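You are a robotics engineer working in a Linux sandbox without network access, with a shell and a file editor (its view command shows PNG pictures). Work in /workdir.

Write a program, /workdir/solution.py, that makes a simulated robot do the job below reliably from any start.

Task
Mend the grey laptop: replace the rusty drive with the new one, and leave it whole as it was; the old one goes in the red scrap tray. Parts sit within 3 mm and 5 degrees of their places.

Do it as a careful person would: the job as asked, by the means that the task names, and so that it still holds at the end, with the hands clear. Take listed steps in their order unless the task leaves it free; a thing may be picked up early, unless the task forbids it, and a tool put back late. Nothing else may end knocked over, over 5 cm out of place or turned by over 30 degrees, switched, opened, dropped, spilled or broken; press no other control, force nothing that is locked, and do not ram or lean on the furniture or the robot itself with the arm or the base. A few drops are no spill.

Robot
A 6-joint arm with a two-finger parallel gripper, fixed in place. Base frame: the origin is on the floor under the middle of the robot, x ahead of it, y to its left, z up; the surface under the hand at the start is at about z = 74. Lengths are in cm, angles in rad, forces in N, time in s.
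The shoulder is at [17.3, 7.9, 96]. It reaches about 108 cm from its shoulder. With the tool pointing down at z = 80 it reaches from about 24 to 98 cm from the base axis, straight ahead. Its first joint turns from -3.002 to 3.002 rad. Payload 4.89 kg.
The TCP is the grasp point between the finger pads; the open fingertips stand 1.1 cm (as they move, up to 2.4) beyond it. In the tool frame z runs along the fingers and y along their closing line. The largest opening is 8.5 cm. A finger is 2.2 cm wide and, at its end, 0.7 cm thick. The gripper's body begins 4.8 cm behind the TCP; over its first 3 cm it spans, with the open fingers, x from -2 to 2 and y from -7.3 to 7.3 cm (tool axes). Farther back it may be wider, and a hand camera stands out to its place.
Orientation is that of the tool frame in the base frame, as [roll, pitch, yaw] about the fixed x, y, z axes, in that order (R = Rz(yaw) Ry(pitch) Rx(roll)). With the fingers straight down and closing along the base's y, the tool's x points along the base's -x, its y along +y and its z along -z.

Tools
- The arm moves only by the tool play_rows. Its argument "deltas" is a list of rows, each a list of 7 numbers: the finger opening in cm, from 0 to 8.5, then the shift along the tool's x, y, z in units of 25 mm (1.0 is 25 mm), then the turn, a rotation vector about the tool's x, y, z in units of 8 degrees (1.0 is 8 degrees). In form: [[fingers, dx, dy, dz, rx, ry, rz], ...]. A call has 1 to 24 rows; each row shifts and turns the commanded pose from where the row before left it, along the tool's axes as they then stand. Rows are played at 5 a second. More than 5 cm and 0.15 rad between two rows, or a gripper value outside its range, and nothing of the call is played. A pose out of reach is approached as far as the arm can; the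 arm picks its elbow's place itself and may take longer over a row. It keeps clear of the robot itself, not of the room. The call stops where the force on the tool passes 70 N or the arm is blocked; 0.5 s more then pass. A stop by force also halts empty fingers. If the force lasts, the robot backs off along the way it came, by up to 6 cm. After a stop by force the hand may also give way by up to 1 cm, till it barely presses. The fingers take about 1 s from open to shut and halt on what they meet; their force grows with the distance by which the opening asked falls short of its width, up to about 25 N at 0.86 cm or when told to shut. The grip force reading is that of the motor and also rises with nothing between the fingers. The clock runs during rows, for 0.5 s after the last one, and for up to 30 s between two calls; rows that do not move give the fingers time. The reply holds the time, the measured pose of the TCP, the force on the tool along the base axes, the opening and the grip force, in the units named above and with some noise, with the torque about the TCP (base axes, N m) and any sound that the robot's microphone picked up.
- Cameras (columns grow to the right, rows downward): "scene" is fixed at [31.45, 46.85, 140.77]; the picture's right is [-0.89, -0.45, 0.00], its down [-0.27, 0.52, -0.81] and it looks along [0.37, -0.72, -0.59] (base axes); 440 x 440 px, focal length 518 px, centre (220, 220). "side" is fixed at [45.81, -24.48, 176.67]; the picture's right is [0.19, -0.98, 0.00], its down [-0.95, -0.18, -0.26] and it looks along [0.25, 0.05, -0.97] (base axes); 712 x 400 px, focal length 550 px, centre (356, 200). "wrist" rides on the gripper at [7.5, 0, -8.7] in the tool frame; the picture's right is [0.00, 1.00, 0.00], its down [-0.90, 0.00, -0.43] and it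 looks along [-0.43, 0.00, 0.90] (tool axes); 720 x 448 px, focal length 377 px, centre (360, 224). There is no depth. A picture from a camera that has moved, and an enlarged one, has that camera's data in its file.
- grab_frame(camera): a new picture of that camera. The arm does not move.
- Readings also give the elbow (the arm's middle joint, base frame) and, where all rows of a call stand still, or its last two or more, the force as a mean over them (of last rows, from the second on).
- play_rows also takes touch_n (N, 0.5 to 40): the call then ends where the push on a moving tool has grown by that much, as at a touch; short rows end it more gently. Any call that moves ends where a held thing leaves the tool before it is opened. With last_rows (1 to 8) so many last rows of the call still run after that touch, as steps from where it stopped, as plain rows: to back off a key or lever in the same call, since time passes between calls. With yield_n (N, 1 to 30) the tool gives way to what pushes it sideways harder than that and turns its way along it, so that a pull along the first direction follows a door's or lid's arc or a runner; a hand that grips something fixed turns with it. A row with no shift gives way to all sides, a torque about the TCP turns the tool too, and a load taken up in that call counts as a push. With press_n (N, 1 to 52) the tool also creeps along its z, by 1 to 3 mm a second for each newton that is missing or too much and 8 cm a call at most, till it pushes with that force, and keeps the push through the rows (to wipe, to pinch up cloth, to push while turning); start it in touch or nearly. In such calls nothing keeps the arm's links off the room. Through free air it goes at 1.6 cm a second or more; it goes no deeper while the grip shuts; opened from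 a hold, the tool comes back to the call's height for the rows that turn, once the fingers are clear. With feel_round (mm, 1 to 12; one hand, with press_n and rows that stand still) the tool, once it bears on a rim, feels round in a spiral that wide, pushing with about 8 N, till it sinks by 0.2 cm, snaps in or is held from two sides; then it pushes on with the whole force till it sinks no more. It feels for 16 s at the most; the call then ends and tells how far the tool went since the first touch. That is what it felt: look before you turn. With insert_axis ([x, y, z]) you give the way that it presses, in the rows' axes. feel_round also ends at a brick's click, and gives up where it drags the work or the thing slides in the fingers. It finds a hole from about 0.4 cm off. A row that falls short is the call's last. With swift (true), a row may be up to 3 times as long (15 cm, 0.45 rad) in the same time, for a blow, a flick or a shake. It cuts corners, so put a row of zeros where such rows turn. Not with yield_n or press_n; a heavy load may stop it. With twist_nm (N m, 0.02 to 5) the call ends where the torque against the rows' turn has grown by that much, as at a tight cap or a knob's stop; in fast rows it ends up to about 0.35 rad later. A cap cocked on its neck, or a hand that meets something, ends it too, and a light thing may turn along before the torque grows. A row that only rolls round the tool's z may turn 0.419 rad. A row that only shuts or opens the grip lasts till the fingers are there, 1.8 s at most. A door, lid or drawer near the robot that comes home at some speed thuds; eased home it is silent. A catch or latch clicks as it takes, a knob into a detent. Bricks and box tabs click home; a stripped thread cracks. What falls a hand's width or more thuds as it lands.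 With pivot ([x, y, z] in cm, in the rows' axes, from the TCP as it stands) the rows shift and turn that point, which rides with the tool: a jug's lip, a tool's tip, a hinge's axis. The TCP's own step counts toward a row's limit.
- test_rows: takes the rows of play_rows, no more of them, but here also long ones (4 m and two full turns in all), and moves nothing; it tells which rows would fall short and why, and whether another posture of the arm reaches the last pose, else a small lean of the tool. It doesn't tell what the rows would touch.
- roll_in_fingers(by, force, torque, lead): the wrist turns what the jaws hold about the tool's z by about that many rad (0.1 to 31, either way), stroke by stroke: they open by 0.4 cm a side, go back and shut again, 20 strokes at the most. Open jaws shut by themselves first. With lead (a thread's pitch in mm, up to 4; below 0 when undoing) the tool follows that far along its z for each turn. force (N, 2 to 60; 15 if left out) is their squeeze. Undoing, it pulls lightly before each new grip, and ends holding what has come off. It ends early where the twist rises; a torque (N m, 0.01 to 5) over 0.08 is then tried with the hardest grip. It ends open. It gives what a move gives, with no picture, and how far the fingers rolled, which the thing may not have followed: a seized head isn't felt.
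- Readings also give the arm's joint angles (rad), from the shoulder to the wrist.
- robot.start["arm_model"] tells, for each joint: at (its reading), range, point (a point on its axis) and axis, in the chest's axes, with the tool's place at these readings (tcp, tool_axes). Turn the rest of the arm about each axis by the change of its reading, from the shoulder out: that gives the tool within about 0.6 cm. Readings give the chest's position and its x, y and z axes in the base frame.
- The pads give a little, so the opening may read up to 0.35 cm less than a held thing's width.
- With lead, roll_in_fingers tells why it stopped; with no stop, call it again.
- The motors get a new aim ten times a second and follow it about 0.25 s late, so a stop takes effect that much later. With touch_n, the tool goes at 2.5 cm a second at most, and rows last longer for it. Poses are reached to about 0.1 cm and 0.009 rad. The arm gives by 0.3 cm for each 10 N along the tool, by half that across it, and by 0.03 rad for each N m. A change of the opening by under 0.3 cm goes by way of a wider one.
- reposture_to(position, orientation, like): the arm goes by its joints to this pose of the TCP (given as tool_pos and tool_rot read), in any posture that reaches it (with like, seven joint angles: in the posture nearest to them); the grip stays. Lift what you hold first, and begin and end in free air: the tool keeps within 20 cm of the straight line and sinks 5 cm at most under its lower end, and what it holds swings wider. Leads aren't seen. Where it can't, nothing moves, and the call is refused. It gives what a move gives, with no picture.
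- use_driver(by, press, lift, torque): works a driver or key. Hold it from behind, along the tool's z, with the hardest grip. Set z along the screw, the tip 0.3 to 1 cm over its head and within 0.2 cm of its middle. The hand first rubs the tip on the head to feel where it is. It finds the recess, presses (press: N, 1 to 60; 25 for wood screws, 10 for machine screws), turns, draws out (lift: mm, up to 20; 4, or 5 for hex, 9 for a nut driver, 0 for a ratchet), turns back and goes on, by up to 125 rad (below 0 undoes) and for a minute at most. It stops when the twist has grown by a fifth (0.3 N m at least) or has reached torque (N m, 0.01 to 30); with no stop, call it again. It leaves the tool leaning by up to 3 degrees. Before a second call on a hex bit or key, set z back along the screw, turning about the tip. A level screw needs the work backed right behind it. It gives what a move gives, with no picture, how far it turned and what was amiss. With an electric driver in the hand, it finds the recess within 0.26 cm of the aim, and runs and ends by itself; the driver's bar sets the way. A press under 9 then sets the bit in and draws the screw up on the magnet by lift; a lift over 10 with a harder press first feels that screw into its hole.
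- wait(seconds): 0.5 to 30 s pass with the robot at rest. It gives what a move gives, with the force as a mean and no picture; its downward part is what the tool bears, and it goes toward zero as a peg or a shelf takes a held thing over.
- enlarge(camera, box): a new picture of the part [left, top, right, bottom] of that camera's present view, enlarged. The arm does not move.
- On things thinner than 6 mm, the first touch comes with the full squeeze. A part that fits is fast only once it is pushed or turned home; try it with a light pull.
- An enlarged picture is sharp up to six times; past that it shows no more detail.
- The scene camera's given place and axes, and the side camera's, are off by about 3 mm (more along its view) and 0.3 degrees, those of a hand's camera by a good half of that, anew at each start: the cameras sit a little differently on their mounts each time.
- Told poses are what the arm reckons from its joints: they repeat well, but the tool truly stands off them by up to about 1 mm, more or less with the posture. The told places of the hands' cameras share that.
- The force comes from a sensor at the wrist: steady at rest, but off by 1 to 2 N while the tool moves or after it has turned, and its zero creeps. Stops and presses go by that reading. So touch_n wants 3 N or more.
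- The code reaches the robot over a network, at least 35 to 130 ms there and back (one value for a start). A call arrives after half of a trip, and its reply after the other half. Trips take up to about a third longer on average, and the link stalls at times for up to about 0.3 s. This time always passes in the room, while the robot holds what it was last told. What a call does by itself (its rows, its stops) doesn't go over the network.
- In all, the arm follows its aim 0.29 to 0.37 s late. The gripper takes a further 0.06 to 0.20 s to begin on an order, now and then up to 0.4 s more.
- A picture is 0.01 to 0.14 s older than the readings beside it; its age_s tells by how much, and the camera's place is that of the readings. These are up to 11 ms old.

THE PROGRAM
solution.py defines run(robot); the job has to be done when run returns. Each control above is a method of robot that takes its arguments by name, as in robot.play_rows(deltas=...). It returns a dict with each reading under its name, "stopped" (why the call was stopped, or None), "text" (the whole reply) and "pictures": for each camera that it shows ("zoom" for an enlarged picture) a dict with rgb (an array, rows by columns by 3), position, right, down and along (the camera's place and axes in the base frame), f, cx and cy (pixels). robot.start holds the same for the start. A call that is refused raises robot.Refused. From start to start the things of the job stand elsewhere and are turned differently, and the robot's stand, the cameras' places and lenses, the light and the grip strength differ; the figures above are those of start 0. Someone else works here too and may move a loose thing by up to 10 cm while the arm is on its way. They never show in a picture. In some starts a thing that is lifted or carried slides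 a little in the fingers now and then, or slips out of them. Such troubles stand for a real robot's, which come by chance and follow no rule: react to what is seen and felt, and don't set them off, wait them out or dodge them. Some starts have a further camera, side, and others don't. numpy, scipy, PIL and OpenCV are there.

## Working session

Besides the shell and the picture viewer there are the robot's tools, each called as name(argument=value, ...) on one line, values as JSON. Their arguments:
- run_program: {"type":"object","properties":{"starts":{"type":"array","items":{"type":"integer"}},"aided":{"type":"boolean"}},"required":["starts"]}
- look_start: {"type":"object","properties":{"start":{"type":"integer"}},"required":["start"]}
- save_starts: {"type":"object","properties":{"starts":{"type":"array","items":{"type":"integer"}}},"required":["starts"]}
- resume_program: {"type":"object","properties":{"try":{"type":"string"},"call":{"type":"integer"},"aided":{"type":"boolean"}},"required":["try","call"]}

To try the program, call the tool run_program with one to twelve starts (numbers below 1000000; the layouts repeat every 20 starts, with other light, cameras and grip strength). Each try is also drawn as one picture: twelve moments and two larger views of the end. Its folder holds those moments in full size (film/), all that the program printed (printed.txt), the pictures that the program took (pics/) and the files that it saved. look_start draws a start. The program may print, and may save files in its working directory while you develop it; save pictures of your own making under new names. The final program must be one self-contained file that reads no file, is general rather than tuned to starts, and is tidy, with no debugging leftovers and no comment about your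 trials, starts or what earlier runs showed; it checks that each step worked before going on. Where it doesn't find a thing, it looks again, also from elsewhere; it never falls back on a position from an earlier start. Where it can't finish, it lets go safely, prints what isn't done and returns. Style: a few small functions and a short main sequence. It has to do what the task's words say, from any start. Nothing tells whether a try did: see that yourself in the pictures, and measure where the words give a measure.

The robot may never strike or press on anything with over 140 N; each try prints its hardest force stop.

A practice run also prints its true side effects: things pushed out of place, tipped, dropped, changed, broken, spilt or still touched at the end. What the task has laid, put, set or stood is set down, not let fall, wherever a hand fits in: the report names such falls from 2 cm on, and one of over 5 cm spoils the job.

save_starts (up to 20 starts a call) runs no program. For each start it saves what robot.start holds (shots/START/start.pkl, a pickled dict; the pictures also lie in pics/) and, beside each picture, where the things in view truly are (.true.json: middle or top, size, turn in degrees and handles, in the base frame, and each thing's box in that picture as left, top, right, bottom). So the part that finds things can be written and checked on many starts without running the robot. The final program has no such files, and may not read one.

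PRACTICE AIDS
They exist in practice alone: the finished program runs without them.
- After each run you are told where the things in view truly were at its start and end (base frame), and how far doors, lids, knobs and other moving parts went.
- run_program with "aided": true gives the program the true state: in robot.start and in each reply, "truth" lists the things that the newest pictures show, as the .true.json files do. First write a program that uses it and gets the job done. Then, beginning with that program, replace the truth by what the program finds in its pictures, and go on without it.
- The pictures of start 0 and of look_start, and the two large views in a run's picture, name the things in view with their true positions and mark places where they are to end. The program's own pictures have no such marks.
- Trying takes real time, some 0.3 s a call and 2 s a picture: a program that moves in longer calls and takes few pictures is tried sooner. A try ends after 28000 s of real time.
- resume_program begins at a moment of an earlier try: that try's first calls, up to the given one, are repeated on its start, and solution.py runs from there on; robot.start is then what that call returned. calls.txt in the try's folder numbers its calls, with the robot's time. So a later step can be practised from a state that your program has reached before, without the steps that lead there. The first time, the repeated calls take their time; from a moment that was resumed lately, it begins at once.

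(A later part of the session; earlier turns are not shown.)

run_program(starts=[0,1,4,5,9,12,13,14,16,17,18,19], aided=true)

```text
start 0: the program ran to its end; ended at 132 s after 77 calls; force stops 0; side effects: none; picture: runs/017_start0/film.png
truly, at the start (base frame, cm): grey laptop middle [63.4, -21.8, 76.1], turned -99.0 degrees; new drive middle [82.0, -41.7, 74.9], turned -90.0 degrees; grey bay cover middle [60.8, -27.0, 77.6], turned -99.0 degrees; slim battery middle [71.7, -23.1, 77.3], turned -99.0 degrees; rusty drive middle [56.8, -29.7, 76.1], turned -99.0 degrees; scrap top [72.3, 6.0, 74.4], turned -90.0 degrees; small memory module middle [64.2, -22.2, 75.6], turned -99.0 degrees; small memory module middle [67.6, -22.7, 75.6], turned -99.0 degrees
truly, at the end (base frame, cm): grey laptop middle [63.4, -21.8, 76.1], turned -99.0 degrees; new drive middle [82.0, -41.7, 74.9], turned -90.0 degrees; grey bay cover middle [60.7, -27.0, 77.6], turned -99.0 degrees; slim battery middle [53.9, 0.2, 75.1], turned -157.0 degrees; rusty drive middle [56.7, -29.7, 76.1], turned -99.0 degrees; scrap top [72.3, 6.0, 74.4], turned -90.0 degrees; red scrap tray middle [72.3, 6.0, 75.1], turned -90.0 degrees; small memory module middle [64.1, -22.2, 75.6], turned -99.0 degrees; small memory module middle [67.5, -22.7, 75.6], turned -99.0 degrees
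dropped [-18.8 -11.6]
dropped [-17.4  -9.2]
dropped [-17.  -10.2]
Trying again, as the fingers met something on the way to the battery.
Trying again, as the fingers met something on the way to the battery.
FAILED the fingers met something on the way to the battery

start 1: the program ran to its end; ended at 385 s after 204 calls; force stops 0; side effects: none; picture: runs/017_start1/film.png
truly, at the start (base frame, cm): grey laptop middle [62.9, -22.1, 76.1], turned -93.0 degrees; new drive middle [58.2, -51.1, 74.9], turned 121.0 degrees; grey bay cover middle [60.8, -27.6, 77.6], turned -93.0 degrees; slim battery middle [71.3, -22.5, 77.3], turned -93.0 degrees; rusty drive middle [57.1, -30.7, 76.1], turned -93.0 degrees; scrap top [62.3, 11.0, 74.4], turned -90.0 degrees; red scrap tray middle [62.3, 11.0, 75.1], turned -90.0 degrees
truly, at the end (base frame, cm): grey laptop middle [62.9, -22.1, 76.1], turned -93.0 degrees; new drive middle [58.2, -51.1, 74.9], turned 121.0 degrees; grey bay cover middle [60.8, -27.6, 77.6], turned -93.0 degrees; slim battery middle [46.1, -9.8, 75.1], turned -111.0 degrees; rusty drive middle [57.2, -30.7, 76.1], turned -93.0 degrees; scrap top [62.3, 11.0, 74.4], turned -90.0 degrees; small memory module middle [67.1, -22.6, 75.6], turned -93.0 degrees; red scrap tray middle [62.3, 11.0, 75.1], turned -90.0 degrees
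dropped [-13.7 -14.1]
dropped [-14.9 -13.2]
dropped [-13.7 -14.1]
Trying again, as the fingers met something on the way to the battery.
dropped [-14.9 -13.2]
dropped [-10.4 -10.6]
dropped [-16.2 -15.2]

start 4: the program ran to its end; ended at 400 s after 202 calls; force stops 1, the hardest at 70 N; side effects: gl scrap was pushed out of place; picture: runs/017_start4/film.png
truly, at the start (base frame, cm): grey laptop middle [58.4, -22.3, 76.1], turned -99.0 degrees; new drive middle [74.8, -53.2, 74.9], turned 62.0 degrees; grey bay cover middle [55.8, -27.5, 77.6], turned -99.0 degrees; slim battery middle [66.7, -23.6, 77.3], turned -99.0 degrees; rusty drive middle [51.8, -30.2, 76.1], turned -99.0 degrees; scrap top [67.3, 6.0, 74.4], turned -90.0 degrees; small memory module middle [62.6, -23.2, 75.6], turned -99.0 degrees
truly, at the end (base frame, cm): grey laptop middle [58.4, -22.3, 76.1], turned -99.0 degrees; new drive middle [74.8, -53.2, 74.9], turned 62.0 degrees; grey bay cover middle [55.8, -27.5, 77.6], turned -99.0 degrees; slim battery middle [60.0, -0.2, 75.1], turned 167.0 degrees; scrap top [74.3, 7.5, 74.4], turned -61.0 degrees; red scrap tray middle [74.3, 7.5, 75.1], turned -61.0 degrees; small memory module middle [62.6, -23.2, 75.6], turned -99.0 degrees; leaflet middle [95.6, -23.8, 87.3], turned -97.0 degrees
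dropped [-15.1  -9. ]
dropped [-16.1  -8.2]
dropped [-18.8 -12. ]
dropped [-16.1  -8.2]
dropped [-18.8 -12. ]
dropped [-19.4 -11.5]
Trying again, as the fingers met something on the way to the battery.

start 5: the program ran to its end; ended at 296 s after 161 calls; force stops 0; side effects: none; picture: runs/017_start5/film.png
truly, at the start (base frame, cm): grey laptop middle [65.5, -12.0, 76.1], turned -92.0 degrees; new drive middle [53.9, -38.1, 74.9], turned 102.0 degrees; grey bay cover middle [63.4, -17.5, 77.6], turned -92.0 degrees; slim battery middle [73.9, -12.4, 77.3], turned -92.0 degrees; rusty drive middle [59.8, -20.6, 76.1], turned -92.0 degrees; scrap top [67.3, 16.0, 74.4], turned -90.0 degrees; small memory module middle [69.7, -12.5, 75.6], turned -92.0 degrees
truly, at the end (base frame, cm): grey laptop middle [65.5, -12.0, 76.1], turned -92.0 degrees; new drive middle [53.9, -38.1, 74.9], turned 102.0 degrees; grey bay cover middle [63.4, -17.5, 77.6], turned -92.0 degrees; slim battery middle [67.4, -46.3, 75.1], turned -155.0 degrees; rusty drive middle [59.8, -20.6, 76.1], turned -92.0 degrees; scrap top [67.3, 16.0, 74.4], turned -90.0 degrees; leaflet middle [98.9, -16.1, 87.3], turned -70.0 degrees
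dropped [-12.1 -10.6]
dropped [-15.  -11.3]
dropped [-15.6 -14. ]
dropped [-16.5 -13.3]
Trying again, as the battery slipped out of the fingers.
dropped [-15.6 -14. ]
dropped [-16.5 -13.3]

start 9: the program ran to its end; ended at 229 s after 120 calls; force stops 0; side effects: none; picture: runs/017_start9/film.png
truly, at the start (base frame, cm): grey laptop middle [70.8, -12.2, 76.1], turned -106.0 degrees; new drive middle [64.0, -40.0, 74.9], turned -171.0 degrees; grey bay cover middle [67.5, -17.0, 77.6], turned -106.0 degrees; slim battery middle [78.8, -14.6, 77.3], turned -106.0 degrees; rusty drive middle [63.2, -19.1, 76.1], turned -106.0 degrees; scrap top [72.3, 16.0, 74.4], turned -90.0 degrees; red scrap tray middle [72.3, 16.0, 75.1], turned -90.0 degrees
truly, at the end (base frame, cm): grey laptop middle [70.8, -12.2, 76.1], turned -106.0 degrees; new drive middle [64.0, -40.0, 74.9], turned -171.0 degrees; grey bay cover middle [67.5, -17.0, 77.6], turned -106.0 degrees; slim battery middle [50.9, -32.1, 75.1], turned -169.0 degrees; rusty drive middle [63.2, -19.1, 76.1], turned -106.0 degrees; scrap top [72.3, 16.0, 74.4], turned -90.0 degrees; small memory module middle [74.8, -13.7, 75.6], turned -106.0 degrees
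dropped [ -6.6 -11.5]
( the battery slipped out of the fingers )
dropped [-5.2 -9.5]
dropped [-10.  -12.8]
dropped [ -6.6 -11.5]
dropped [ -9.  -10.7]

start 12: the program ran to its end; ended at 218 s after 119 calls; force stops 0; side effects: none; picture: runs/017_start12/film.png
truly, at the start (base frame, cm): grey laptop middle [80.8, -11.7, 76.1], turned -86.0 degrees; new drive middle [69.2, -41.4, 74.9], turned 117.0 degrees; grey bay cover middle [79.4, -17.3, 77.6], turned -86.0 degrees; slim battery middle [89.2, -11.1, 77.3], turned -86.0 degrees; rusty drive middle [76.1, -20.8, 76.1], turned -86.0 degrees; scrap top [77.3, 16.0, 74.4], turned -90.0 degrees; red scrap tray middle [77.3, 16.0, 75.1], turned -90.0 degrees; small memory module middle [85.1, -11.6, 75.6], turned -86.0 degrees
truly, at the end (base frame, cm): grey laptop middle [80.8, -11.7, 76.1], turned -86.0 degrees; new drive middle [69.2, -41.4, 74.9], turned 117.0 degrees; grey bay cover middle [79.3, -17.3, 77.6], turned -86.0 degrees; slim battery middle [57.8, -29.0, 75.1], turned -149.0 degrees; rusty drive middle [76.0, -20.8, 76.1], turned -86.0 degrees; scrap top [77.3, 16.0, 74.4], turned -90.0 degrees
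dropped [ 11.  -12.5]
dropped [  8.6 -13.3]
dropped [ 10.6 -10.2]
dropped [  7.8 -11.1]
dropped [ 10.6 -10.2]
dropped [  8.6 -13.3]

start 13: the program ran to its end; ended at 278 s after 125 calls; force stops 0; side effects: none; picture: runs/017_start13/film.png
truly, at the start (base frame, cm): grey laptop middle [71.2, -23.2, 76.1], turned -101.0 degrees; new drive middle [69.3, -53.7, 74.9], turned 145.0 degrees; grey bay cover middle [68.4, -28.3, 77.6], turned -101.0 degrees; slim battery middle [79.4, -24.7, 77.3], turned -101.0 degrees; rusty drive middle [64.3, -30.8, 76.1], turned -101.0 degrees; scrap top [72.3, 6.0, 74.4], turned -90.0 degrees; small memory module middle [75.3, -24.2, 75.6], turned -101.0 degrees; red scrap tray middle [72.3, 6.0, 75.1], turned -90.0 degrees
truly, at the end (base frame, cm): grey laptop middle [71.2, -23.2, 76.1], turned -101.0 degrees; new drive middle [69.3, -53.7, 74.9], turned 145.0 degrees; grey bay cover middle [68.4, -28.2, 77.6], turned -101.0 degrees; slim battery middle [68.4, -1.2, 77.4], turned -100.0 degrees; rusty drive middle [64.3, -30.8, 76.1], turned -101.0 degrees; scrap top [72.1, 6.2, 74.4], turned -89.0 degrees; small memory module middle [75.3, -24.2, 75.6], turned -101.0 degrees; small memory module middle [71.9, -23.6, 75.6], turned -101.0 degrees; leaflet middle [103.9, -28.8, 87.3], turned -83.0 degrees; red scrap tray middle [72.1, 6.2, 75.1], turned -89.0 degrees
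dropped [-20.5 -11.9]
dropped [-20.1  -9. ]
Trying again, as the battery is not to be seen.
Trying again, as the battery is not to be seen.
FAILED the battery is not to be seen

start 14: the program ran to its end; ended at 458 s after 230 calls; force stops 0; side effects: none; picture: runs/017_start14/film.png
truly, at the start (base frame, cm): grey laptop middle [72.1, -18.1, 76.1], turned -99.0 degrees; new drive middle [69.6, -43.6, 74.9], turned 154.0 degrees; grey bay cover middle [69.4, -23.3, 77.6], turned -99.0 degrees; slim battery middle [80.4, -19.4, 77.3], turned -99.0 degrees; rusty drive middle [65.4, -26.0, 76.1], turned -99.0 degrees; scrap top [77.3, 11.0, 74.4], turned -90.0 degrees; red scrap tray middle [77.3, 11.0, 75.1], turned -90.0 degrees
truly, at the end (base frame, cm): grey laptop middle [72.5, -15.1, 76.1], turned -99.0 degrees; new drive middle [69.8, -44.2, 74.9], turned 156.0 degrees; grey bay cover middle [69.8, -20.3, 77.6], turned -99.0 degrees; slim battery middle [74.6, -36.4, 75.1], turned 177.0 degrees; rusty drive middle [65.8, -23.0, 76.1], turned -99.0 degrees; scrap top [77.3, 11.0, 74.4], turned -90.0 degrees; small memory module middle [76.6, -16.0, 75.6], turned -99.0 degrees; leaflet middle [109.6, -17.5, 87.3], turned -90.0 degrees
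dropped [20.7  2.4]
dropped [15.8  2.5]
dropped [16.3  4.4]
dropped [18.   1.8]
dropped [18.5  3.4]
Trying again, as the fingers met something on the way to the battery.
Trying again, as the fingers met something on the way to the battery.
FAILED the fingers met something on the way to the battery

start 16: the program ran to its end; ended at 242 s after 131 calls; force stops 0; side effects: none; picture: runs/017_start16/film.png
truly, at the start (base frame, cm): grey laptop middle [84.2, -18.5, 76.1], turned -86.0 degrees; new drive middle [85.6, -51.6, 74.9], turned -124.0 degrees; grey bay cover middle [82.8, -24.1, 77.6], turned -86.0 degrees; slim battery middle [92.6, -17.9, 77.3], turned -86.0 degrees; rusty drive middle [79.6, -27.7, 76.1], turned -86.0 degrees; scrap top [77.3, 11.0, 74.4], turned -90.0 degrees
truly, at the end (base frame, cm): grey laptop middle [84.2, -18.5, 76.1], turned -86.0 degrees; new drive middle [85.6, -51.6, 74.9], turned -124.0 degrees; grey bay cover middle [82.8, -24.1, 77.6], turned -86.0 degrees; slim battery middle [58.5, -18.5, 75.1], turned -149.0 degrees; rusty drive middle [79.5, -27.7, 76.1], turned -86.0 degrees; scrap top [77.3, 11.0, 74.4], turned -90.0 degrees; small memory module middle [88.4, -18.4, 75.6], turned -86.0 degrees; red scrap tray middle [77.3, 11.0, 75.1], turned -90.0 degrees
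dropped [  4.4 -10.9]
dropped [  1.1 -10.9]
dropped [  4.4 -10.9]
dropped [  1.1 -10.9]
dropped [  3.9 -13.3]
dropped [  1.1 -10.9]

start 17: the program ran to its end; ended at 195 s after 115 calls; force stops 0; side effects: none; picture: runs/017_start17/film.png
truly, at the start (base frame, cm): grey laptop middle [83.2, -24.3, 76.1], turned -82.0 degrees; new drive middle [73.4, -50.7, 74.9], turned 51.0 degrees; grey bay cover middle [82.1, -30.0, 77.6], turned -82.0 degrees; slim battery middle [91.5, -23.1, 77.3], turned -82.0 degrees; rusty drive middle [79.1, -33.7, 76.1], turned -82.0 degrees; scrap top [77.3, 6.0, 74.4], turned -90.0 degrees
truly, at the end (base frame, cm): grey laptop middle [83.2, -24.3, 76.1], turned -82.0 degrees; new drive middle [73.4, -50.7, 74.9], turned 51.0 degrees; grey bay cover middle [82.1, -30.0, 77.6], turned -82.0 degrees; slim battery middle [57.7, -27.9, 75.1], turned -145.0 degrees; rusty drive middle [79.1, -33.7, 76.1], turned -82.0 degrees; scrap top [77.3, 6.0, 74.4], turned -90.0 degrees; small memory module middle [87.4, -23.9, 75.6], turned -82.0 degrees; red scrap tray middle [77.3, 6.0, 75.1], turned -90.0 degrees
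dropped [  5.4 -10.7]
dropped [  2.2 -10.7]
dropped [  5.4 -10.7]
dropped [  2.2 -10.7]
dropped [  5.1 -13.1]
dropped [  2.4 -13.1]

start 18: the program ran to its end; ended at 222 s after 123 calls; force stops 0; side effects: none; picture: runs/017_start18/film.png
truly, at the start (base frame, cm): grey laptop middle [64.5, -32.9, 76.1], turned -85.0 degrees; new drive middle [66.1, -63.6, 74.9], turned -169.0 degrees; grey bay cover middle [63.2, -38.5, 77.6], turned -85.0 degrees; slim battery middle [72.9, -32.2, 77.3], turned -85.0 degrees; rusty drive middle [59.9, -42.1, 76.1], turned -85.0 degrees; scrap top [67.3, 1.0, 74.4], turned -90.0 degrees; red scrap tray middle [67.3, 1.0, 75.1], turned -90.0 degrees
truly, at the end (base frame, cm): grey laptop middle [64.5, -32.9, 76.1], turned -85.0 degrees; new drive middle [66.1, -63.6, 74.9], turned -169.0 degrees; grey bay cover middle [63.2, -38.5, 77.6], turned -85.0 degrees; slim battery middle [46.2, -16.6, 75.1], turned -148.0 degrees; rusty drive middle [59.9, -42.1, 76.1], turned -85.0 degrees; scrap top [67.3, 1.0, 74.4], turned -90.0 degrees; small memory module middle [68.8, -32.8, 75.6], turned -85.0 degrees; red scrap tray middle [67.3, 1.0, 75.1], turned -90.0 degrees
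dropped [-19.2 -12.3]
dropped [-16.4  -8.5]
dropped [-17.3 -10.9]
dropped [-16.5  -8.5]
dropped [-17.3 -10.9]
dropped [-19.7 -11.9]

start 19: the program ran to its end; ended at 295 s after 138 calls; force stops 0; side effects: none; picture: runs/017_start19/film.png
truly, at the start (base frame, cm): grey laptop middle [71.4, -14.0, 76.1], turned -88.0 degrees; new drive middle [66.5, -42.0, 74.9], turned -155.0 degrees; grey bay cover middle [69.7, -19.5, 77.6], turned -88.0 degrees; slim battery middle [79.8, -13.7, 77.3], turned -88.0 degrees; rusty drive middle [66.3, -22.9, 76.1], turned -88.0 degrees; scrap top [72.3, 16.0, 74.4], turned -90.0 degrees
truly, at the end (base frame, cm): grey laptop middle [71.3, -14.0, 76.1], turned -88.0 degrees; new drive middle [66.5, -42.0, 74.9], turned -155.0 degrees; grey bay cover middle [69.6, -19.5, 77.6], turned -88.0 degrees; slim battery middle [57.9, 1.9, 76.3], turned -132.0 degrees; rusty drive middle [66.2, -22.9, 76.1], turned -88.0 degrees; scrap top [72.3, 16.0, 74.4], turned -90.0 degrees; small memory module middle [75.6, -14.1, 75.6], turned -88.0 degrees; small memory module middle [72.1, -14.2, 75.6], turned -88.0 degrees; leaflet middle [106.8, -17.4, 87.3], turned -90.0 degrees; red scrap tray middle [72.3, 16.0, 75.1], turned -90.0 degrees
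dropped [-13.9 -11.5]
Trying again, as the battery slipped out of the fingers.
( the battery slipped out of the fingers )
dropped [-12.1  -9.8]
Trying again, as the battery is not to be seen.
Trying again, as the battery is not to be seen.
FAILED the battery is not to be seen
```

```bash
cd /workdir/dev; ls; cat mk.sh; wc -l p*.py; cat p4_task.py
```

```text
Q.json
a.py
b.py
ba.pkl
ba.py
c.py
core.py
data.py
dbg.py
e1.py
e11.py
e12.py
e13.py
e14.py
e15.py
e16.py
e2.py
e3.py
e4.py
e5.py
e6.py
ed.py
held.pkl
inj.py
inj2.py
lg.sh
lib.py
m_scene_0.png
m_scene_12.png
m_side_0.png
m_side_12.png
m_wrist_0.png
m_wrist_12.png
mk.sh
models0.py
mont.py
old
p0_head.py
p1_models.py
p2_vision.py
p3_arm.py
p4_task.py
res.py
st.py
t1.py
t2.py
t3.py
t4.py
t5.py
t6.py
t7.py
v.png
vis.py
cd /workdir/dev; cat p0_head.py p1_models.py p2_vision.py p3_arm.py p4_task.py > core.py
if [ "$1" = final ]; then cp core.py ../solution.py; else cat core.py dbg.py $1 > ../solution.py; fi
python3 -c "import core"
   56 p0_head.py
  119 p1_models.py
  200 p2_vision.py
  129 p3_arm.py
  321 p4_task.py
  825 total
# ---------------------------------------------------------------- finding things

CARRY = 4.9  # a carried part's height over the table: just clear of the laptop's feet
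LOOKOUTS = ((52, 8), (55, -45), (78, -15), (72, -55), (75, 25))


def carrying(arm, at):
    """The tool's pose that holds the load level over a place."""
    return levelled(at, arm.table + CARRY) @ inv(arm.in_hand)


def travel(arm, goal):
    """Up out of the things first, then over to the goal."""
    if arm.load:
        lowest = moved(arm.tool @ arm.in_hand, arm.load.corners)[:, 2].min()
        arm.rise(CARRY + arm.tool[2, 3] - lowest, step=0.6)
    else:
        arm.rise(8.5)
    arm.glide(goal, step=2.5 if arm.load else 4.0)


def overview(arm, x, y, height):
    arm.opening = 0.0 if arm.load else 8.5
    travel(arm, pose((x, y, arm.table)) @ hand_at(height, np.pi) @ pose(turn=(0, 0.3, 0)))
    return arm.look()


def wide_views(arm):
    """Pictures of more and more of the table."""
    yield Picture(arm.robot.grab_frame(camera="scene")["pictures"]["scene"])
    for x, y in LOOKOUTS:
        yield overview(arm, x, y, 36)


def sightings(arm, thing):
    """Places where the thing may be, the likeliest first. A load is not taken along on a search."""
    pictures, last, far = islice(wide_views(arm), 1 if arm.load else None), arm.known.get(thing), []
    if last is not None:
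        yield last
        if not arm.load:
            pictures = chain([overview(arm, min(last[0, 3], 82), last[1, 3], 24)], pictures)
    for picture in pictures:
        at, score = recognise(thing, picture, arm.table)
        if score > thing.sure and (last is None or norm(at[:3, 3] - last[:3, 3]) < 25):
            yield at
        elif score > thing.sure + 0.15:
            far.append(at)
    if thing.seat:
        yield locate(arm, LAPTOP)[0] @ pose(thing.seat)
    yield from far


def locate(arm, thing, place=None):
    """Finds a thing and ends above it, or with the load above a place in it. Gives its pose and the picture."""
    for at in sightings(arm, thing):
        for _ in range(4):
            if not arm.load:
                arm.opening = thing.width + 2.0 if thing.seat else 8.5
            travel(arm, carrying(arm, at @ place) if arm.load else raised(levelled(at) @ thing.grip, 6))
            picture = arm.look()
            guess, (at, score) = at, recognise(thing, picture, arm.table, at)
            if score < thing.sure:
                break
            if norm(at[:3, 3] - guess[:3, 3]) < 1.2 and abs(wrapped(heading(at) - heading(guess))) < 0.1:
                if tilt(at) < 0.035 or not thing.seat:
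                    at, _ = fit(thing, levelled(at), picture, LEVEL, REACHES[3:])
                arm.known[thing] = at
                return at, picture
    raise Trouble(f"the {thing.name} is not to be seen")


def calibrate(arm):
    """Works out how the wrist camera sits on its mount, from views of the laptop from several sides."""
    laptop, first = locate(arm, LAPTOP)
    pictures = [first]
    for turn, pitch in ((-1.2, 0.0), (0, 0.6), (1.2, 0.0)):
        above = laptop @ pose((0, -3, 0)) @ hand_at(16, turn - np.pi / 2)
        travel(arm, above @ pose((3 - 10 * pitch, 0, 0), (0, pitch, 0)))
        pictures.append(arm.look())
    matches = [match(LAPTOP.fine, fit(LAPTOP, laptop, picture)[0], picture, 1.5) for picture in pictures]

    def errors(x):
        at, mount = laptop @ pose(x[:3], x[3:6]), pose(x[6:9], x[9:])
        return np.concatenate([misses(matched, at, picture, mount) for matched, picture in zip(matches, pictures)])

    x = np.zeros(12)
    for scale in (5, 1, 0.4):
        x = solve(errors, x, np.r_[LEVEL, [0.2] * 3, [0.004] * 3], scale)
    if np.percentile(abs(errors(x)), 85) > 1:
        raise Trouble("the views of the laptop do not agree")
    arm.mount = arm.mount @ pose(x[6:9], x[9:])
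    arm.known[LAPTOP] = levelled(laptop @ pose(x[:3], x[3:6]))
    arm.table = arm.known[LAPTOP][2, 3]


def free_place(arm, part):
    """A pose for the part on bare table, in easy reach and well away from other things and the edge."""
    laptop = arm.known[LAPTOP]
    askew = 1.1 if part is BATTERY else 0  # broadside to the laptop's edge, the narrow battery could roll over it
    axes = pose(turn=(0, 0, heading(laptop) - askew))
    x, y = np.meshgrid(XS, YS, indexing="ij")
    handy = (abs(np.hypot(x, y) - 60) < 22) & (x < laptop[0, 3] + 5)
    outline = np.concatenate([edges(corners, 0, DARK, trim=0, step=1.5)["point"] for corners in part.boxes])
    cells = (np.r_[outline, outline / 2] @ axes[:2, :3].T / CELL).round().astype(int)
    bare = np.zeros(x.shape, bool)
    for count, picture in enumerate(wide_views(arm), 2 if arm.load else 0):
        colour, shown = table_view(picture, arm.table, XS, YS)
        bare |= shown & is_bare(colour)
        distance = ndimage.distance_transform_edt(ndimage.binary_opening(bare, iterations=4)) * CELL
        room = handy * np.min([np.roll(distance, -cell, (0, 1)) for cell in cells], axis=0)
        merit = np.minimum(room, 7) - 0.06 * np.hypot(x - laptop[0, 3], y - laptop[1, 3])
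        best = np.unravel_index(np.where(room > 1.5, merit, -np.inf).argmax(), x.shape)
        if count and room[best] > max(1.5, 6 - 1.5 * count):
            return pose((x[best], y[best], arm.table)) @ axes
    raise Trouble(f"there is no room on the table for the {part.name}")


# ---------------------------------------------------------------- handling parts

def pinch(arm, grip, width, name):
    """Feels its way down to the grip and shuts the fingers on something of that width."""
    arm.opening = width + 2.0
    arm.glide(grip @ pose((0, 0, -4)), step=1.5)
    if not arm.move(grip, step=0.35, touch=6) and norm(arm.tool[:3, 3] - reachable(grip)[:3, 3]) > 0.35:
        raise Trouble(f"the fingers met something on the way to the {name}")
    arm.set_fingers(0)
    if abs(arm.reading["finger_gap"] - width) > 0.35:
        raise Trouble(f"the fingers missed the {name}")


def nudge_clear(arm, at, picture, end):
    """Pushes the battery by one end away from whatever leaves no room for a finger beside it; True if it had to."""
    middle = levelled(at @ pose((0, 0, 1)), arm.table)
    beside = [colours_at(moved(middle, patch(-2, 2, y - 1, y + 1, 0)), picture) for y in (4.3, -4.3)]
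    left, right = ((~is_bare(colours)).sum() for colours in beside)
    if at[2, 3] > arm.table + 1.9 or abs(left - right) < 6:
        return False
    start, stop = (middle @ pose((x * end, np.copysign(y, right - left), 0)) @ hand_at(3.2, 0)
                   for x, y in ((9.2, 0), (2.5, 4.3)))
    arm.opening = 0.0
    travel(arm, raised(start, 5))
    if arm.move(start, step=0.35, touch=6):
        arm.move(stop, step=0.4, touch=8)
    return True


def pick(arm, part):
    """Grips the part wherever it is, draws it gently up and checks that it has come along."""
    at, picture = locate(arm, part)
    for end in (-1, 1, -1, 1):
        if part is BATTERY and nudge_clear(arm, at, picture, end):
            at, picture = locate(arm, part)
    pinch(arm, at @ part.grip, part.width, part.name)
    arm.load, arm.in_hand = part, inv(part.grip)
    arm.move(pose(1.5 * at[:3, 2]) @ arm.aim, step=0.3)
    arm.rise(max(CARRY, at[2, 3] - arm.table + 1.5) + part.grip[2, 3], step=0.6)
    arm.look()


def release(arm):
    """Opens the fingers where they are and backs out."""
    if arm.load:
        arm.known[arm.load], arm.load = arm.tool @ arm.in_hand, None
    arm.set_fingers(min(8.5, arm.reading["finger_gap"] + 1.5))
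    arm.glide(arm.aim @ pose((0, 0, -3)), step=1.0)


def set_down(arm, at):
    """Lowers the load until it bears on what is under it, and lets go there."""
    goal = at @ inv(arm.in_hand)
    if arm.move(raised(goal, 0.8), step=0.45, touch=5):
        arm.move(raised(goal, -0.5), step=0.15, touch=3.5)
    if arm.tool[2, 3] > goal[2, 3] + 0.7:
        raise Trouble(f"something is in the way under the {arm.load.name}")
    release(arm)


def put_down(arm, place):
    travel(arm, carrying(arm, place))
    arm.look()
    set_down(arm, place)


def free_hand(arm):
    """A load goes back where it lay on the table, or else to a free place; empty fingers just open."""
    if not arm.load:
        return release(arm)
    before = arm.known.pop(arm.load, None)
    on_table = before is not None and before[2, 3] < arm.table + 0.25
    put_down(arm, before if on_table else free_place(arm, arm.load))


def align(arm, goal):
    """The arm ignores tiny steps, so it comes in anew until the load's corners stand true."""
    corners = moved(arm.in_hand, arm.load.corners)
    wanted = moved(reachable(goal), corners)
    arm.glide(goal, step=0.6)
    for count in range(12):
        error = (moved(arm.tool, corners) - wanted) @ goal[:3, :2]
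        if abs(error).max() < 0.035 + 0.003 * count:
            return
        way = 2.4 * count
        arm.move(goal @ pose((0.25 * np.cos(way), 0.25 * np.sin(way), -0.2), (0, 0, 0.025 * np.cos(1.3 * way))))
        arm.glide(goal)


def push_home(arm, home):
    """Lowers the load into its seat and presses it; False if it catches on the rim or gives no click."""
    part, goal = arm.load, home @ inv(arm.in_hand)
    align(arm, raised(goal, part.depth + 0.45))
    arm.move(raised(arm.aim, -part.depth - 0.6), step=0.12, touch=3.5)
    height = arm.tool[2, 3] - goal[2, 3]
    if arm.clicked or height < max(part.depth - 0.3, 0.17):
        arm.move(raised(arm.aim, -max(height, 0) - 0.4), step=0.15)
        if not arm.clicked and arm.tool[2, 3] < goal[2, 3] + 0.3:
            arm.move(raised(arm.aim, -0.45), step=0.15)
        arm.move(raised(arm.aim, arm.tool[2, 3] - arm.aim[2, 3] - 0.08))
    return arm.clicked


def check_seated(arm, part):
    at, picture = locate(arm, part)
    laptop, score = fit(LAPTOP, levelled(at @ inv(pose(part.seat)), arm.table), picture, LEVEL)
    error = norm(moved(at, part.corners) - moved(laptop @ pose(part.seat), part.corners), axis=1).max()
    if not arm.clicked or score < 0.4 or error > 0.22:
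        raise Trouble(f"the {part.name} does not sit in its place")
    arm.known[LAPTOP] = laptop


# ---------------------------------------------------------------- the job

def survey(arm):
    """Takes a first look at the table and measures where the laptop and its parts are."""
    picture = next(wide_views(arm))
    for thing in (LAPTOP, NEW_DRIVE, TRAY):
        at, score = recognise(thing, picture, arm.table)
        if score > 0.6:
            arm.known[thing] = at
    calibrate(arm)
    for part in (BATTERY, COVER, OLD_DRIVE):
        arm.known[part] = arm.known[LAPTOP] @ pose(part.seat)


def take_off(arm, part):
    place = free_place(arm, part)
    pick(arm, part)
    put_down(arm, place)


def draw_nearer(arm):
    """Slides the open laptop a little by its front rim if an upright hand does not reach the battery's seat."""
    for _ in range(3):
        laptop, _ = locate(arm, LAPTOP)
        short = overreach(raised(laptop @ pose(BATTERY.seat) @ BATTERY.grip, 3))
        if short < 0:
            return
        pinch(arm, laptop @ pose((0, -10.33, 0)) @ hand_at(4.7, 0), 1.35, "laptop's rim")
        arm.move(pose(-min(short + 1, 4) * outward(laptop)[0]) @ arm.aim, step=0.3)
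        release(arm)
    raise Trouble("the laptop stays out of reach")


def scrap(arm, part):
    middle = pose((0, 0, 0.4))
    locate(arm, TRAY)
    pick(arm, part)
    tray, _ = locate(arm, TRAY, middle)
    set_down(arm, levelled(tray, arm.table) @ middle)
    at, picture = locate(arm, part)
    tray, score = recognise(TRAY, picture, arm.table, tray)
    if score < 0.4 or (abs(moved(inv(tray) @ at, part.corners)) > (8.3, 6.3, 1.2)).any():
        raise Trouble(f"the {part.name} does not lie in the tray")


def install(arm, part):
    """Presses the part into its seat until it clicks, looking anew and aiming a hair aside when it catches."""
    locate(arm, LAPTOP)
    pick(arm, part)
    arm.clicked = False
    for x, y in ((0, 0), (0, 0), (0.05, 0.05), (-0.05, -0.05), (0.05, -0.05), (-0.05, 0.05)):
        laptop, _ = locate(arm, LAPTOP, pose(part.seat) @ pose((part.aside, 0, 0)))
        if push_home(arm, laptop @ pose(part.seat) @ pose((x, y, 0))):
            release(arm)
            return check_seated(arm, part)
    raise Trouble(f"the {part.name} does not click in")


def attempt(arm, step, *things, tries=6):
    """Does a step; whenever it goes wrong, empties the hand and starts it anew from what is then seen."""
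    for count in range(tries):
        try:
            if count:
                free_hand(arm)
            return step(arm, *things)
        except Trouble as trouble:
            if count == tries - 1:
                raise
            print(f"Trying again, as {trouble}.")


def run(robot):
    arm = Arm(robot)
    steps = [("find the laptop", survey),
             ("take the battery out", take_off, BATTERY),
             ("take the cover off", take_off, COVER),
             ("have the laptop in reach", draw_nearer),
             ("put the rusty drive in the tray", scrap, OLD_DRIVE),
             ("fit the new drive", install, NEW_DRIVE),
             ("fit the cover", install, COVER),
             ("fit the battery", install, BATTERY)]
    try:
        while steps:
            attempt(arm, *steps[0][1:])
            steps.pop(0)
        print("The laptop is mended and the rusty drive is in the scrap tray.")
    except Trouble as trouble:
        print(f"Stopped, as {trouble}. Not done: {', '.join(step[0] for step in steps)}.")
        with suppress(Trouble):
            attempt(arm, free_hand)
    with suppress(Trouble):
        arm.rise(20)
```

```bash
cd /workdir/dev; cat p0_head.py p3_arm.py; cat inj2.py; cat lg.sh; ls /workdir /workdir/runs 2>/dev/null | head -100
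```

```text
"""Mend the grey laptop: battery, cover and rusty drive out; new drive, cover and battery in.

Things are found by fitting models of their edges to the pictures.
Poses are 4 x 4 matrices in the base frame; lengths are in cm and angles in rad.
"""
import re
from contextlib import suppress
from dataclasses import dataclass
from itertools import chain, islice, product

import cv2
import numpy as np
from scipy import fft, ndimage
from scipy.spatial.transform import Rotation

inv, norm = np.linalg.inv, np.linalg.norm


# ---------------------------------------------------------------- poses

def pose(shift=(0, 0, 0), turn=(0, 0, 0)):
    result = np.eye(4)
    result[:3, :3] = Rotation.from_rotvec(turn).as_matrix()
    result[:3, 3] = shift
    return result


def vector(at):
    """The shift and the rotation vector of a pose, as six numbers."""
    return np.r_[at[:3, 3], Rotation.from_matrix(at[:3, :3]).as_rotvec()]


def moved(at, points):
    return points @ at[:3, :3].T + at[:3, 3]


def raised(at, height):
    return pose((0, 0, height)) @ at


def heading(at):
    return np.arctan2(at[1, 0], at[0, 0])


def tilt(at):
    return np.arccos(min(1, at[2, 2]))


def levelled(at, height=None):
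    return pose((*at[:2, 3], at[2, 3] if height is None else height), (0, 0, heading(at)))


def wrapped(angle):
    return (angle + np.pi) % (2 * np.pi) - np.pi


# ---------------------------------------------------------------- the arm

ROW_UNITS = np.r_[[2.5] * 3, [np.radians(8)] * 3]
SHOULDER = np.array([6.0, 0, 96])  # on the first joint's axis
WRIST = pose((0, 0, -24))  # in the tool frame
ROLL_LIMIT = 3.0  # of the last joint


class Trouble(Exception):
    """A step has not worked."""


def outward(at):
    """The level direction and distance of a pose from the first joint."""
    line = (at[:3, 3] - SHOULDER) * [1, 1, 0]
    return line / norm(line), norm(line)


def swing_and_roll(tool):
    """About the angles of the first and the last joint when the tool points down."""
    way, distance = outward(tool @ WRIST)
    swing = np.arctan2(way[1], way[0]) - np.arcsin(min(1, 13.3 / distance))
    return swing, wrapped(swing + np.pi - heading(tool))


def turned(tool, turn):
    """The tool turned about base axes through a point just beyond its fingertips."""
    pivot = pose(moved(tool, np.array([0, 0, 3.0])))
    return pivot @ pose(turn=turn) @ inv(pivot) @ tool


def overreach(tool):
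    """By how much the arm is too short for a pose."""
    wrist = tool @ WRIST
    way, _ = outward(wrist)
    forearm_end = wrist[:3, 3] - 10.7 * np.cross(np.cross(way, [0, 0, 1]), tool[:3, 2])
    return norm(forearm_end - SHOULDER) - 81.3


def reachable(tool):
    """The pose, leaning outward and rolled back as far as the arm needs it."""
    for _ in range(4):
        tool = turned(tool, np.clip(overreach(tool) / 27, 0, 0.25) * np.cross(outward(tool)[0], [0, 0, 1]))
    roll = swing_and_roll(tool)[1]
    return turned(tool, (0, 0, roll - np.clip(roll, -ROLL_LIMIT, ROLL_LIMIT)))


def path(start, goal, step):
    """Poses on the straight line to the goal, turning the way round that the last joint allows."""
    swing, roll = np.subtract(swing_and_roll(goal), swing_and_roll(start))
    spin, shift = swing - roll, goal[:3, 3] - start[:3, 3]
    lean = vector(inv(start) @ pose(turn=(0, 0, -spin)) @ goal)[3:]
    count = int(max(norm(shift) / step, (abs(spin) + norm(lean)) / 0.13)) + 1
    axes = pose(turn=vector(start)[3:])
    return [pose(start[:3, 3] + t * shift, (0, 0, t * spin)) @ axes @ pose(turn=t * lean)
            for t in np.linspace(0, 1, count + 1)]


class Arm:
    """The robot, what it holds and what it knows about the things on the table."""

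    def __init__(self, robot):
        self.robot, self.reading = robot, robot.start
        self.aim, self.opening = self.tool, 8.5
        self.mount = np.eye(4)  # the wrist camera's true pose against its told one
        self.load, self.in_hand, self.clicked = None, None, False
        self.table, self.known = 74.0, {}

    @property
    def tool(self):
        return pose(self.reading["tool_pos"], Rotation.from_euler("xyz", self.reading["tool_rot"]).as_rotvec())

    def play(self, rows, **options):
        try:
            self.reading = self.robot.play_rows(deltas=[[self.opening, *map(float, row)] for row in rows], **options)
        except self.robot.Refused as refusal:
            self.aim = self.tool
            raise Trouble(f"a move was refused ({refusal})") from refusal
        for sound in re.findall("snap|click|pop", str(self.reading.get("heard"))):
            self.clicked = sound != "pop"
        if self.reading["stopped"]:
            self.aim = self.tool
        if self.load and (self.reading["finger_gap"] < self.load.width - 0.4
                          or "left the tool" in str(self.reading["stopped"])):
            part, self.load = self.load, None
            self.known[part] = levelled(self.tool @ self.in_hand, self.table + 3)
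            raise Trouble(f"the {part.name} slipped out of the fingers")

    def move(self, goal, step=3.0, touch=None):
        """Goes straight to the goal, step cm a row; False if it met a push of touch N on the way."""
        poses = path(self.aim, reachable(goal), step)
        rows = [vector(inv(a) @ b) / ROW_UNITS for a, b in zip(poses, poses[1:])] + [np.zeros(6)] * 2
        self.aim = poses[-1]
        for i in range(0, len(rows), 24):
            self.play(rows[i:i + 24], **({"touch_n": touch} if touch else {}))
            if self.reading["stopped"] and not touch:
                raise Trouble(f"the arm {self.reading['stopped']}")
            if self.reading["stopped"]:
                return False
        return True

    def glide(self, goal, step=3.0):
        """A move through free air, after which the tool's place tells where the arm is really aiming."""
        self.move(goal, step)
        error = vector(inv(self.aim) @ self.tool)
        error *= 0.3 if norm(error[:3]) < 0.15 and norm(error[3:]) < 0.015 else 1
        self.aim = self.aim @ pose(error[:3], error[3:])

    def rise(self, height, step=1.5):
        """Straight up, if the TCP is lower than that over the table."""
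        if self.aim[2, 3] < self.table + height - 0.2:
            self.glide(raised(self.aim, self.table + height - self.aim[2, 3]), step)

    def set_fingers(self, opening):
        self.opening = float(opening)
        self.play([np.zeros(6)])

    def look(self):
        """A wrist picture with the fingers and their load masked; it also tells how the load sits now."""
        picture = Picture(self.robot.grab_frame(camera="wrist")["pictures"]["wrist"], self.mount)
        for shape in finger_shapes(self.reading["finger_gap"]):
            picture.hide(moved(self.tool, shape))
        if self.load:
            self.in_hand = inv(self.tool) @ held_pose(self.load, self.tool, self.in_hand, picture)
            for block in self.load.blocks:
                picture.hide(moved(self.tool @ self.in_hand, block))
        return picture




def _drop(arm, goal, rng):
    """carry toward the goal and open the fingers near the laptop's edge"""
    L = arm.known[LAPTOP]; part = arm.load
    poses = path(arm.aim, reachable(goal), 2.5)
    rows = [vector(inv(a) @ b) / ROW_UNITS for a, b in zip(poses, poses[1:])]
    d = np.array([(abs((inv(L) @ p)[:2, 3]) - (16, 11)).max() for p in poses])
    k = int(np.clip(np.argmin(abs(d - rng.uniform(-1, 4))) - 2, 0, len(rows) - 1))
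    R = [[0.0 if i < k else 8.5, *map(float, r)] for i, r in enumerate(rows[:k + 5])][-24:]
    arm.reading = arm.robot.play_rows(deltas=R); arm.aim = arm.tool; arm.opening = 8.5
    arm.load = None; arm.known[part] = levelled(poses[min(k + 2, len(rows))] @ arm.in_hand, arm.table + 3)
    arm.rise(14); arm.look()
    print('dropped', (inv(L) @ arm.known[part])[:2, 3].round(1))

def _run(robot):
    arm = Arm(robot); part = _PART
    rng = np.random.default_rng(int(np.asarray(robot.start['pictures']['scene']['rgb']).sum()))
    attempt(arm, survey)
    place = free_place(arm, part)
    try:
        attempt(arm, pick, part, tries=3)
        for i in range(6):
            a, b = arm.known[LAPTOP] @ pose(part.seat) @ pose((part.aside * (i % 2 == 0), 0, 0)), place
            if i % 2 == 0: a, b = b, a
            try:
                travel(arm, carrying(arm, a))
                _drop(arm, carrying(arm, b), rng)
            except Trouble as t: print('(', t, ')')
            attempt(arm, pick, part, tries=3)
    except Trouble as t:
        print('FAILED', t)
    attempt(arm, free_hand); arm.rise(20)
_PART = BATTERY
for d in "$@"; do echo "== $d"; cut -c1-150 /workdir/runs/$d/log.txt | sed 's/stopped in row/st/; s/the force on the tool chang\?//'; done
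/workdir:
dev
dev_backup_010
pics
runs
shots
solution.py
start0

/workdir/runs:
002_start1
003_start1
004_start1
005_start1
006_start13
006_start19
006_start2
006_start7
007_start7
008_start0
008_start2
008_start3
009_start16
009_start18
009_start3
009_start6
010_start21
010_start24
010_start25
010_start27
010_start28
010_start29
010_start30
010_start31
010_start32
010_start33
010_start34
010_start35
011_start37
011_start39
011_start40
011_start42
011_start43
011_start46
011_start48
011_start49
011_start53
011_start56
011_start58
011_start71
012_start0
012_start1
012_start10
012_start12
012_start13
012_start14
012_start15
012_start4
012_start5
012_start6
012_start7
012_start9
013_start0
013_start1
013_start10
013_start12
013_start13
013_start14
013_start15
013_start4
013_start5
013_start6
013_start7
013_start9
014_start100
014_start101
014_start102
014_start103
014_start104
014_start105
014_start106
014_start107
014_start108
014_start109
014_start110
014_start111
015_start103
016_start103
017_start0
017_start1
017_start12
017_start13
017_start14
017_start16
017_start17
017_start18
017_start19
017_start4
017_start5
017_start9
```

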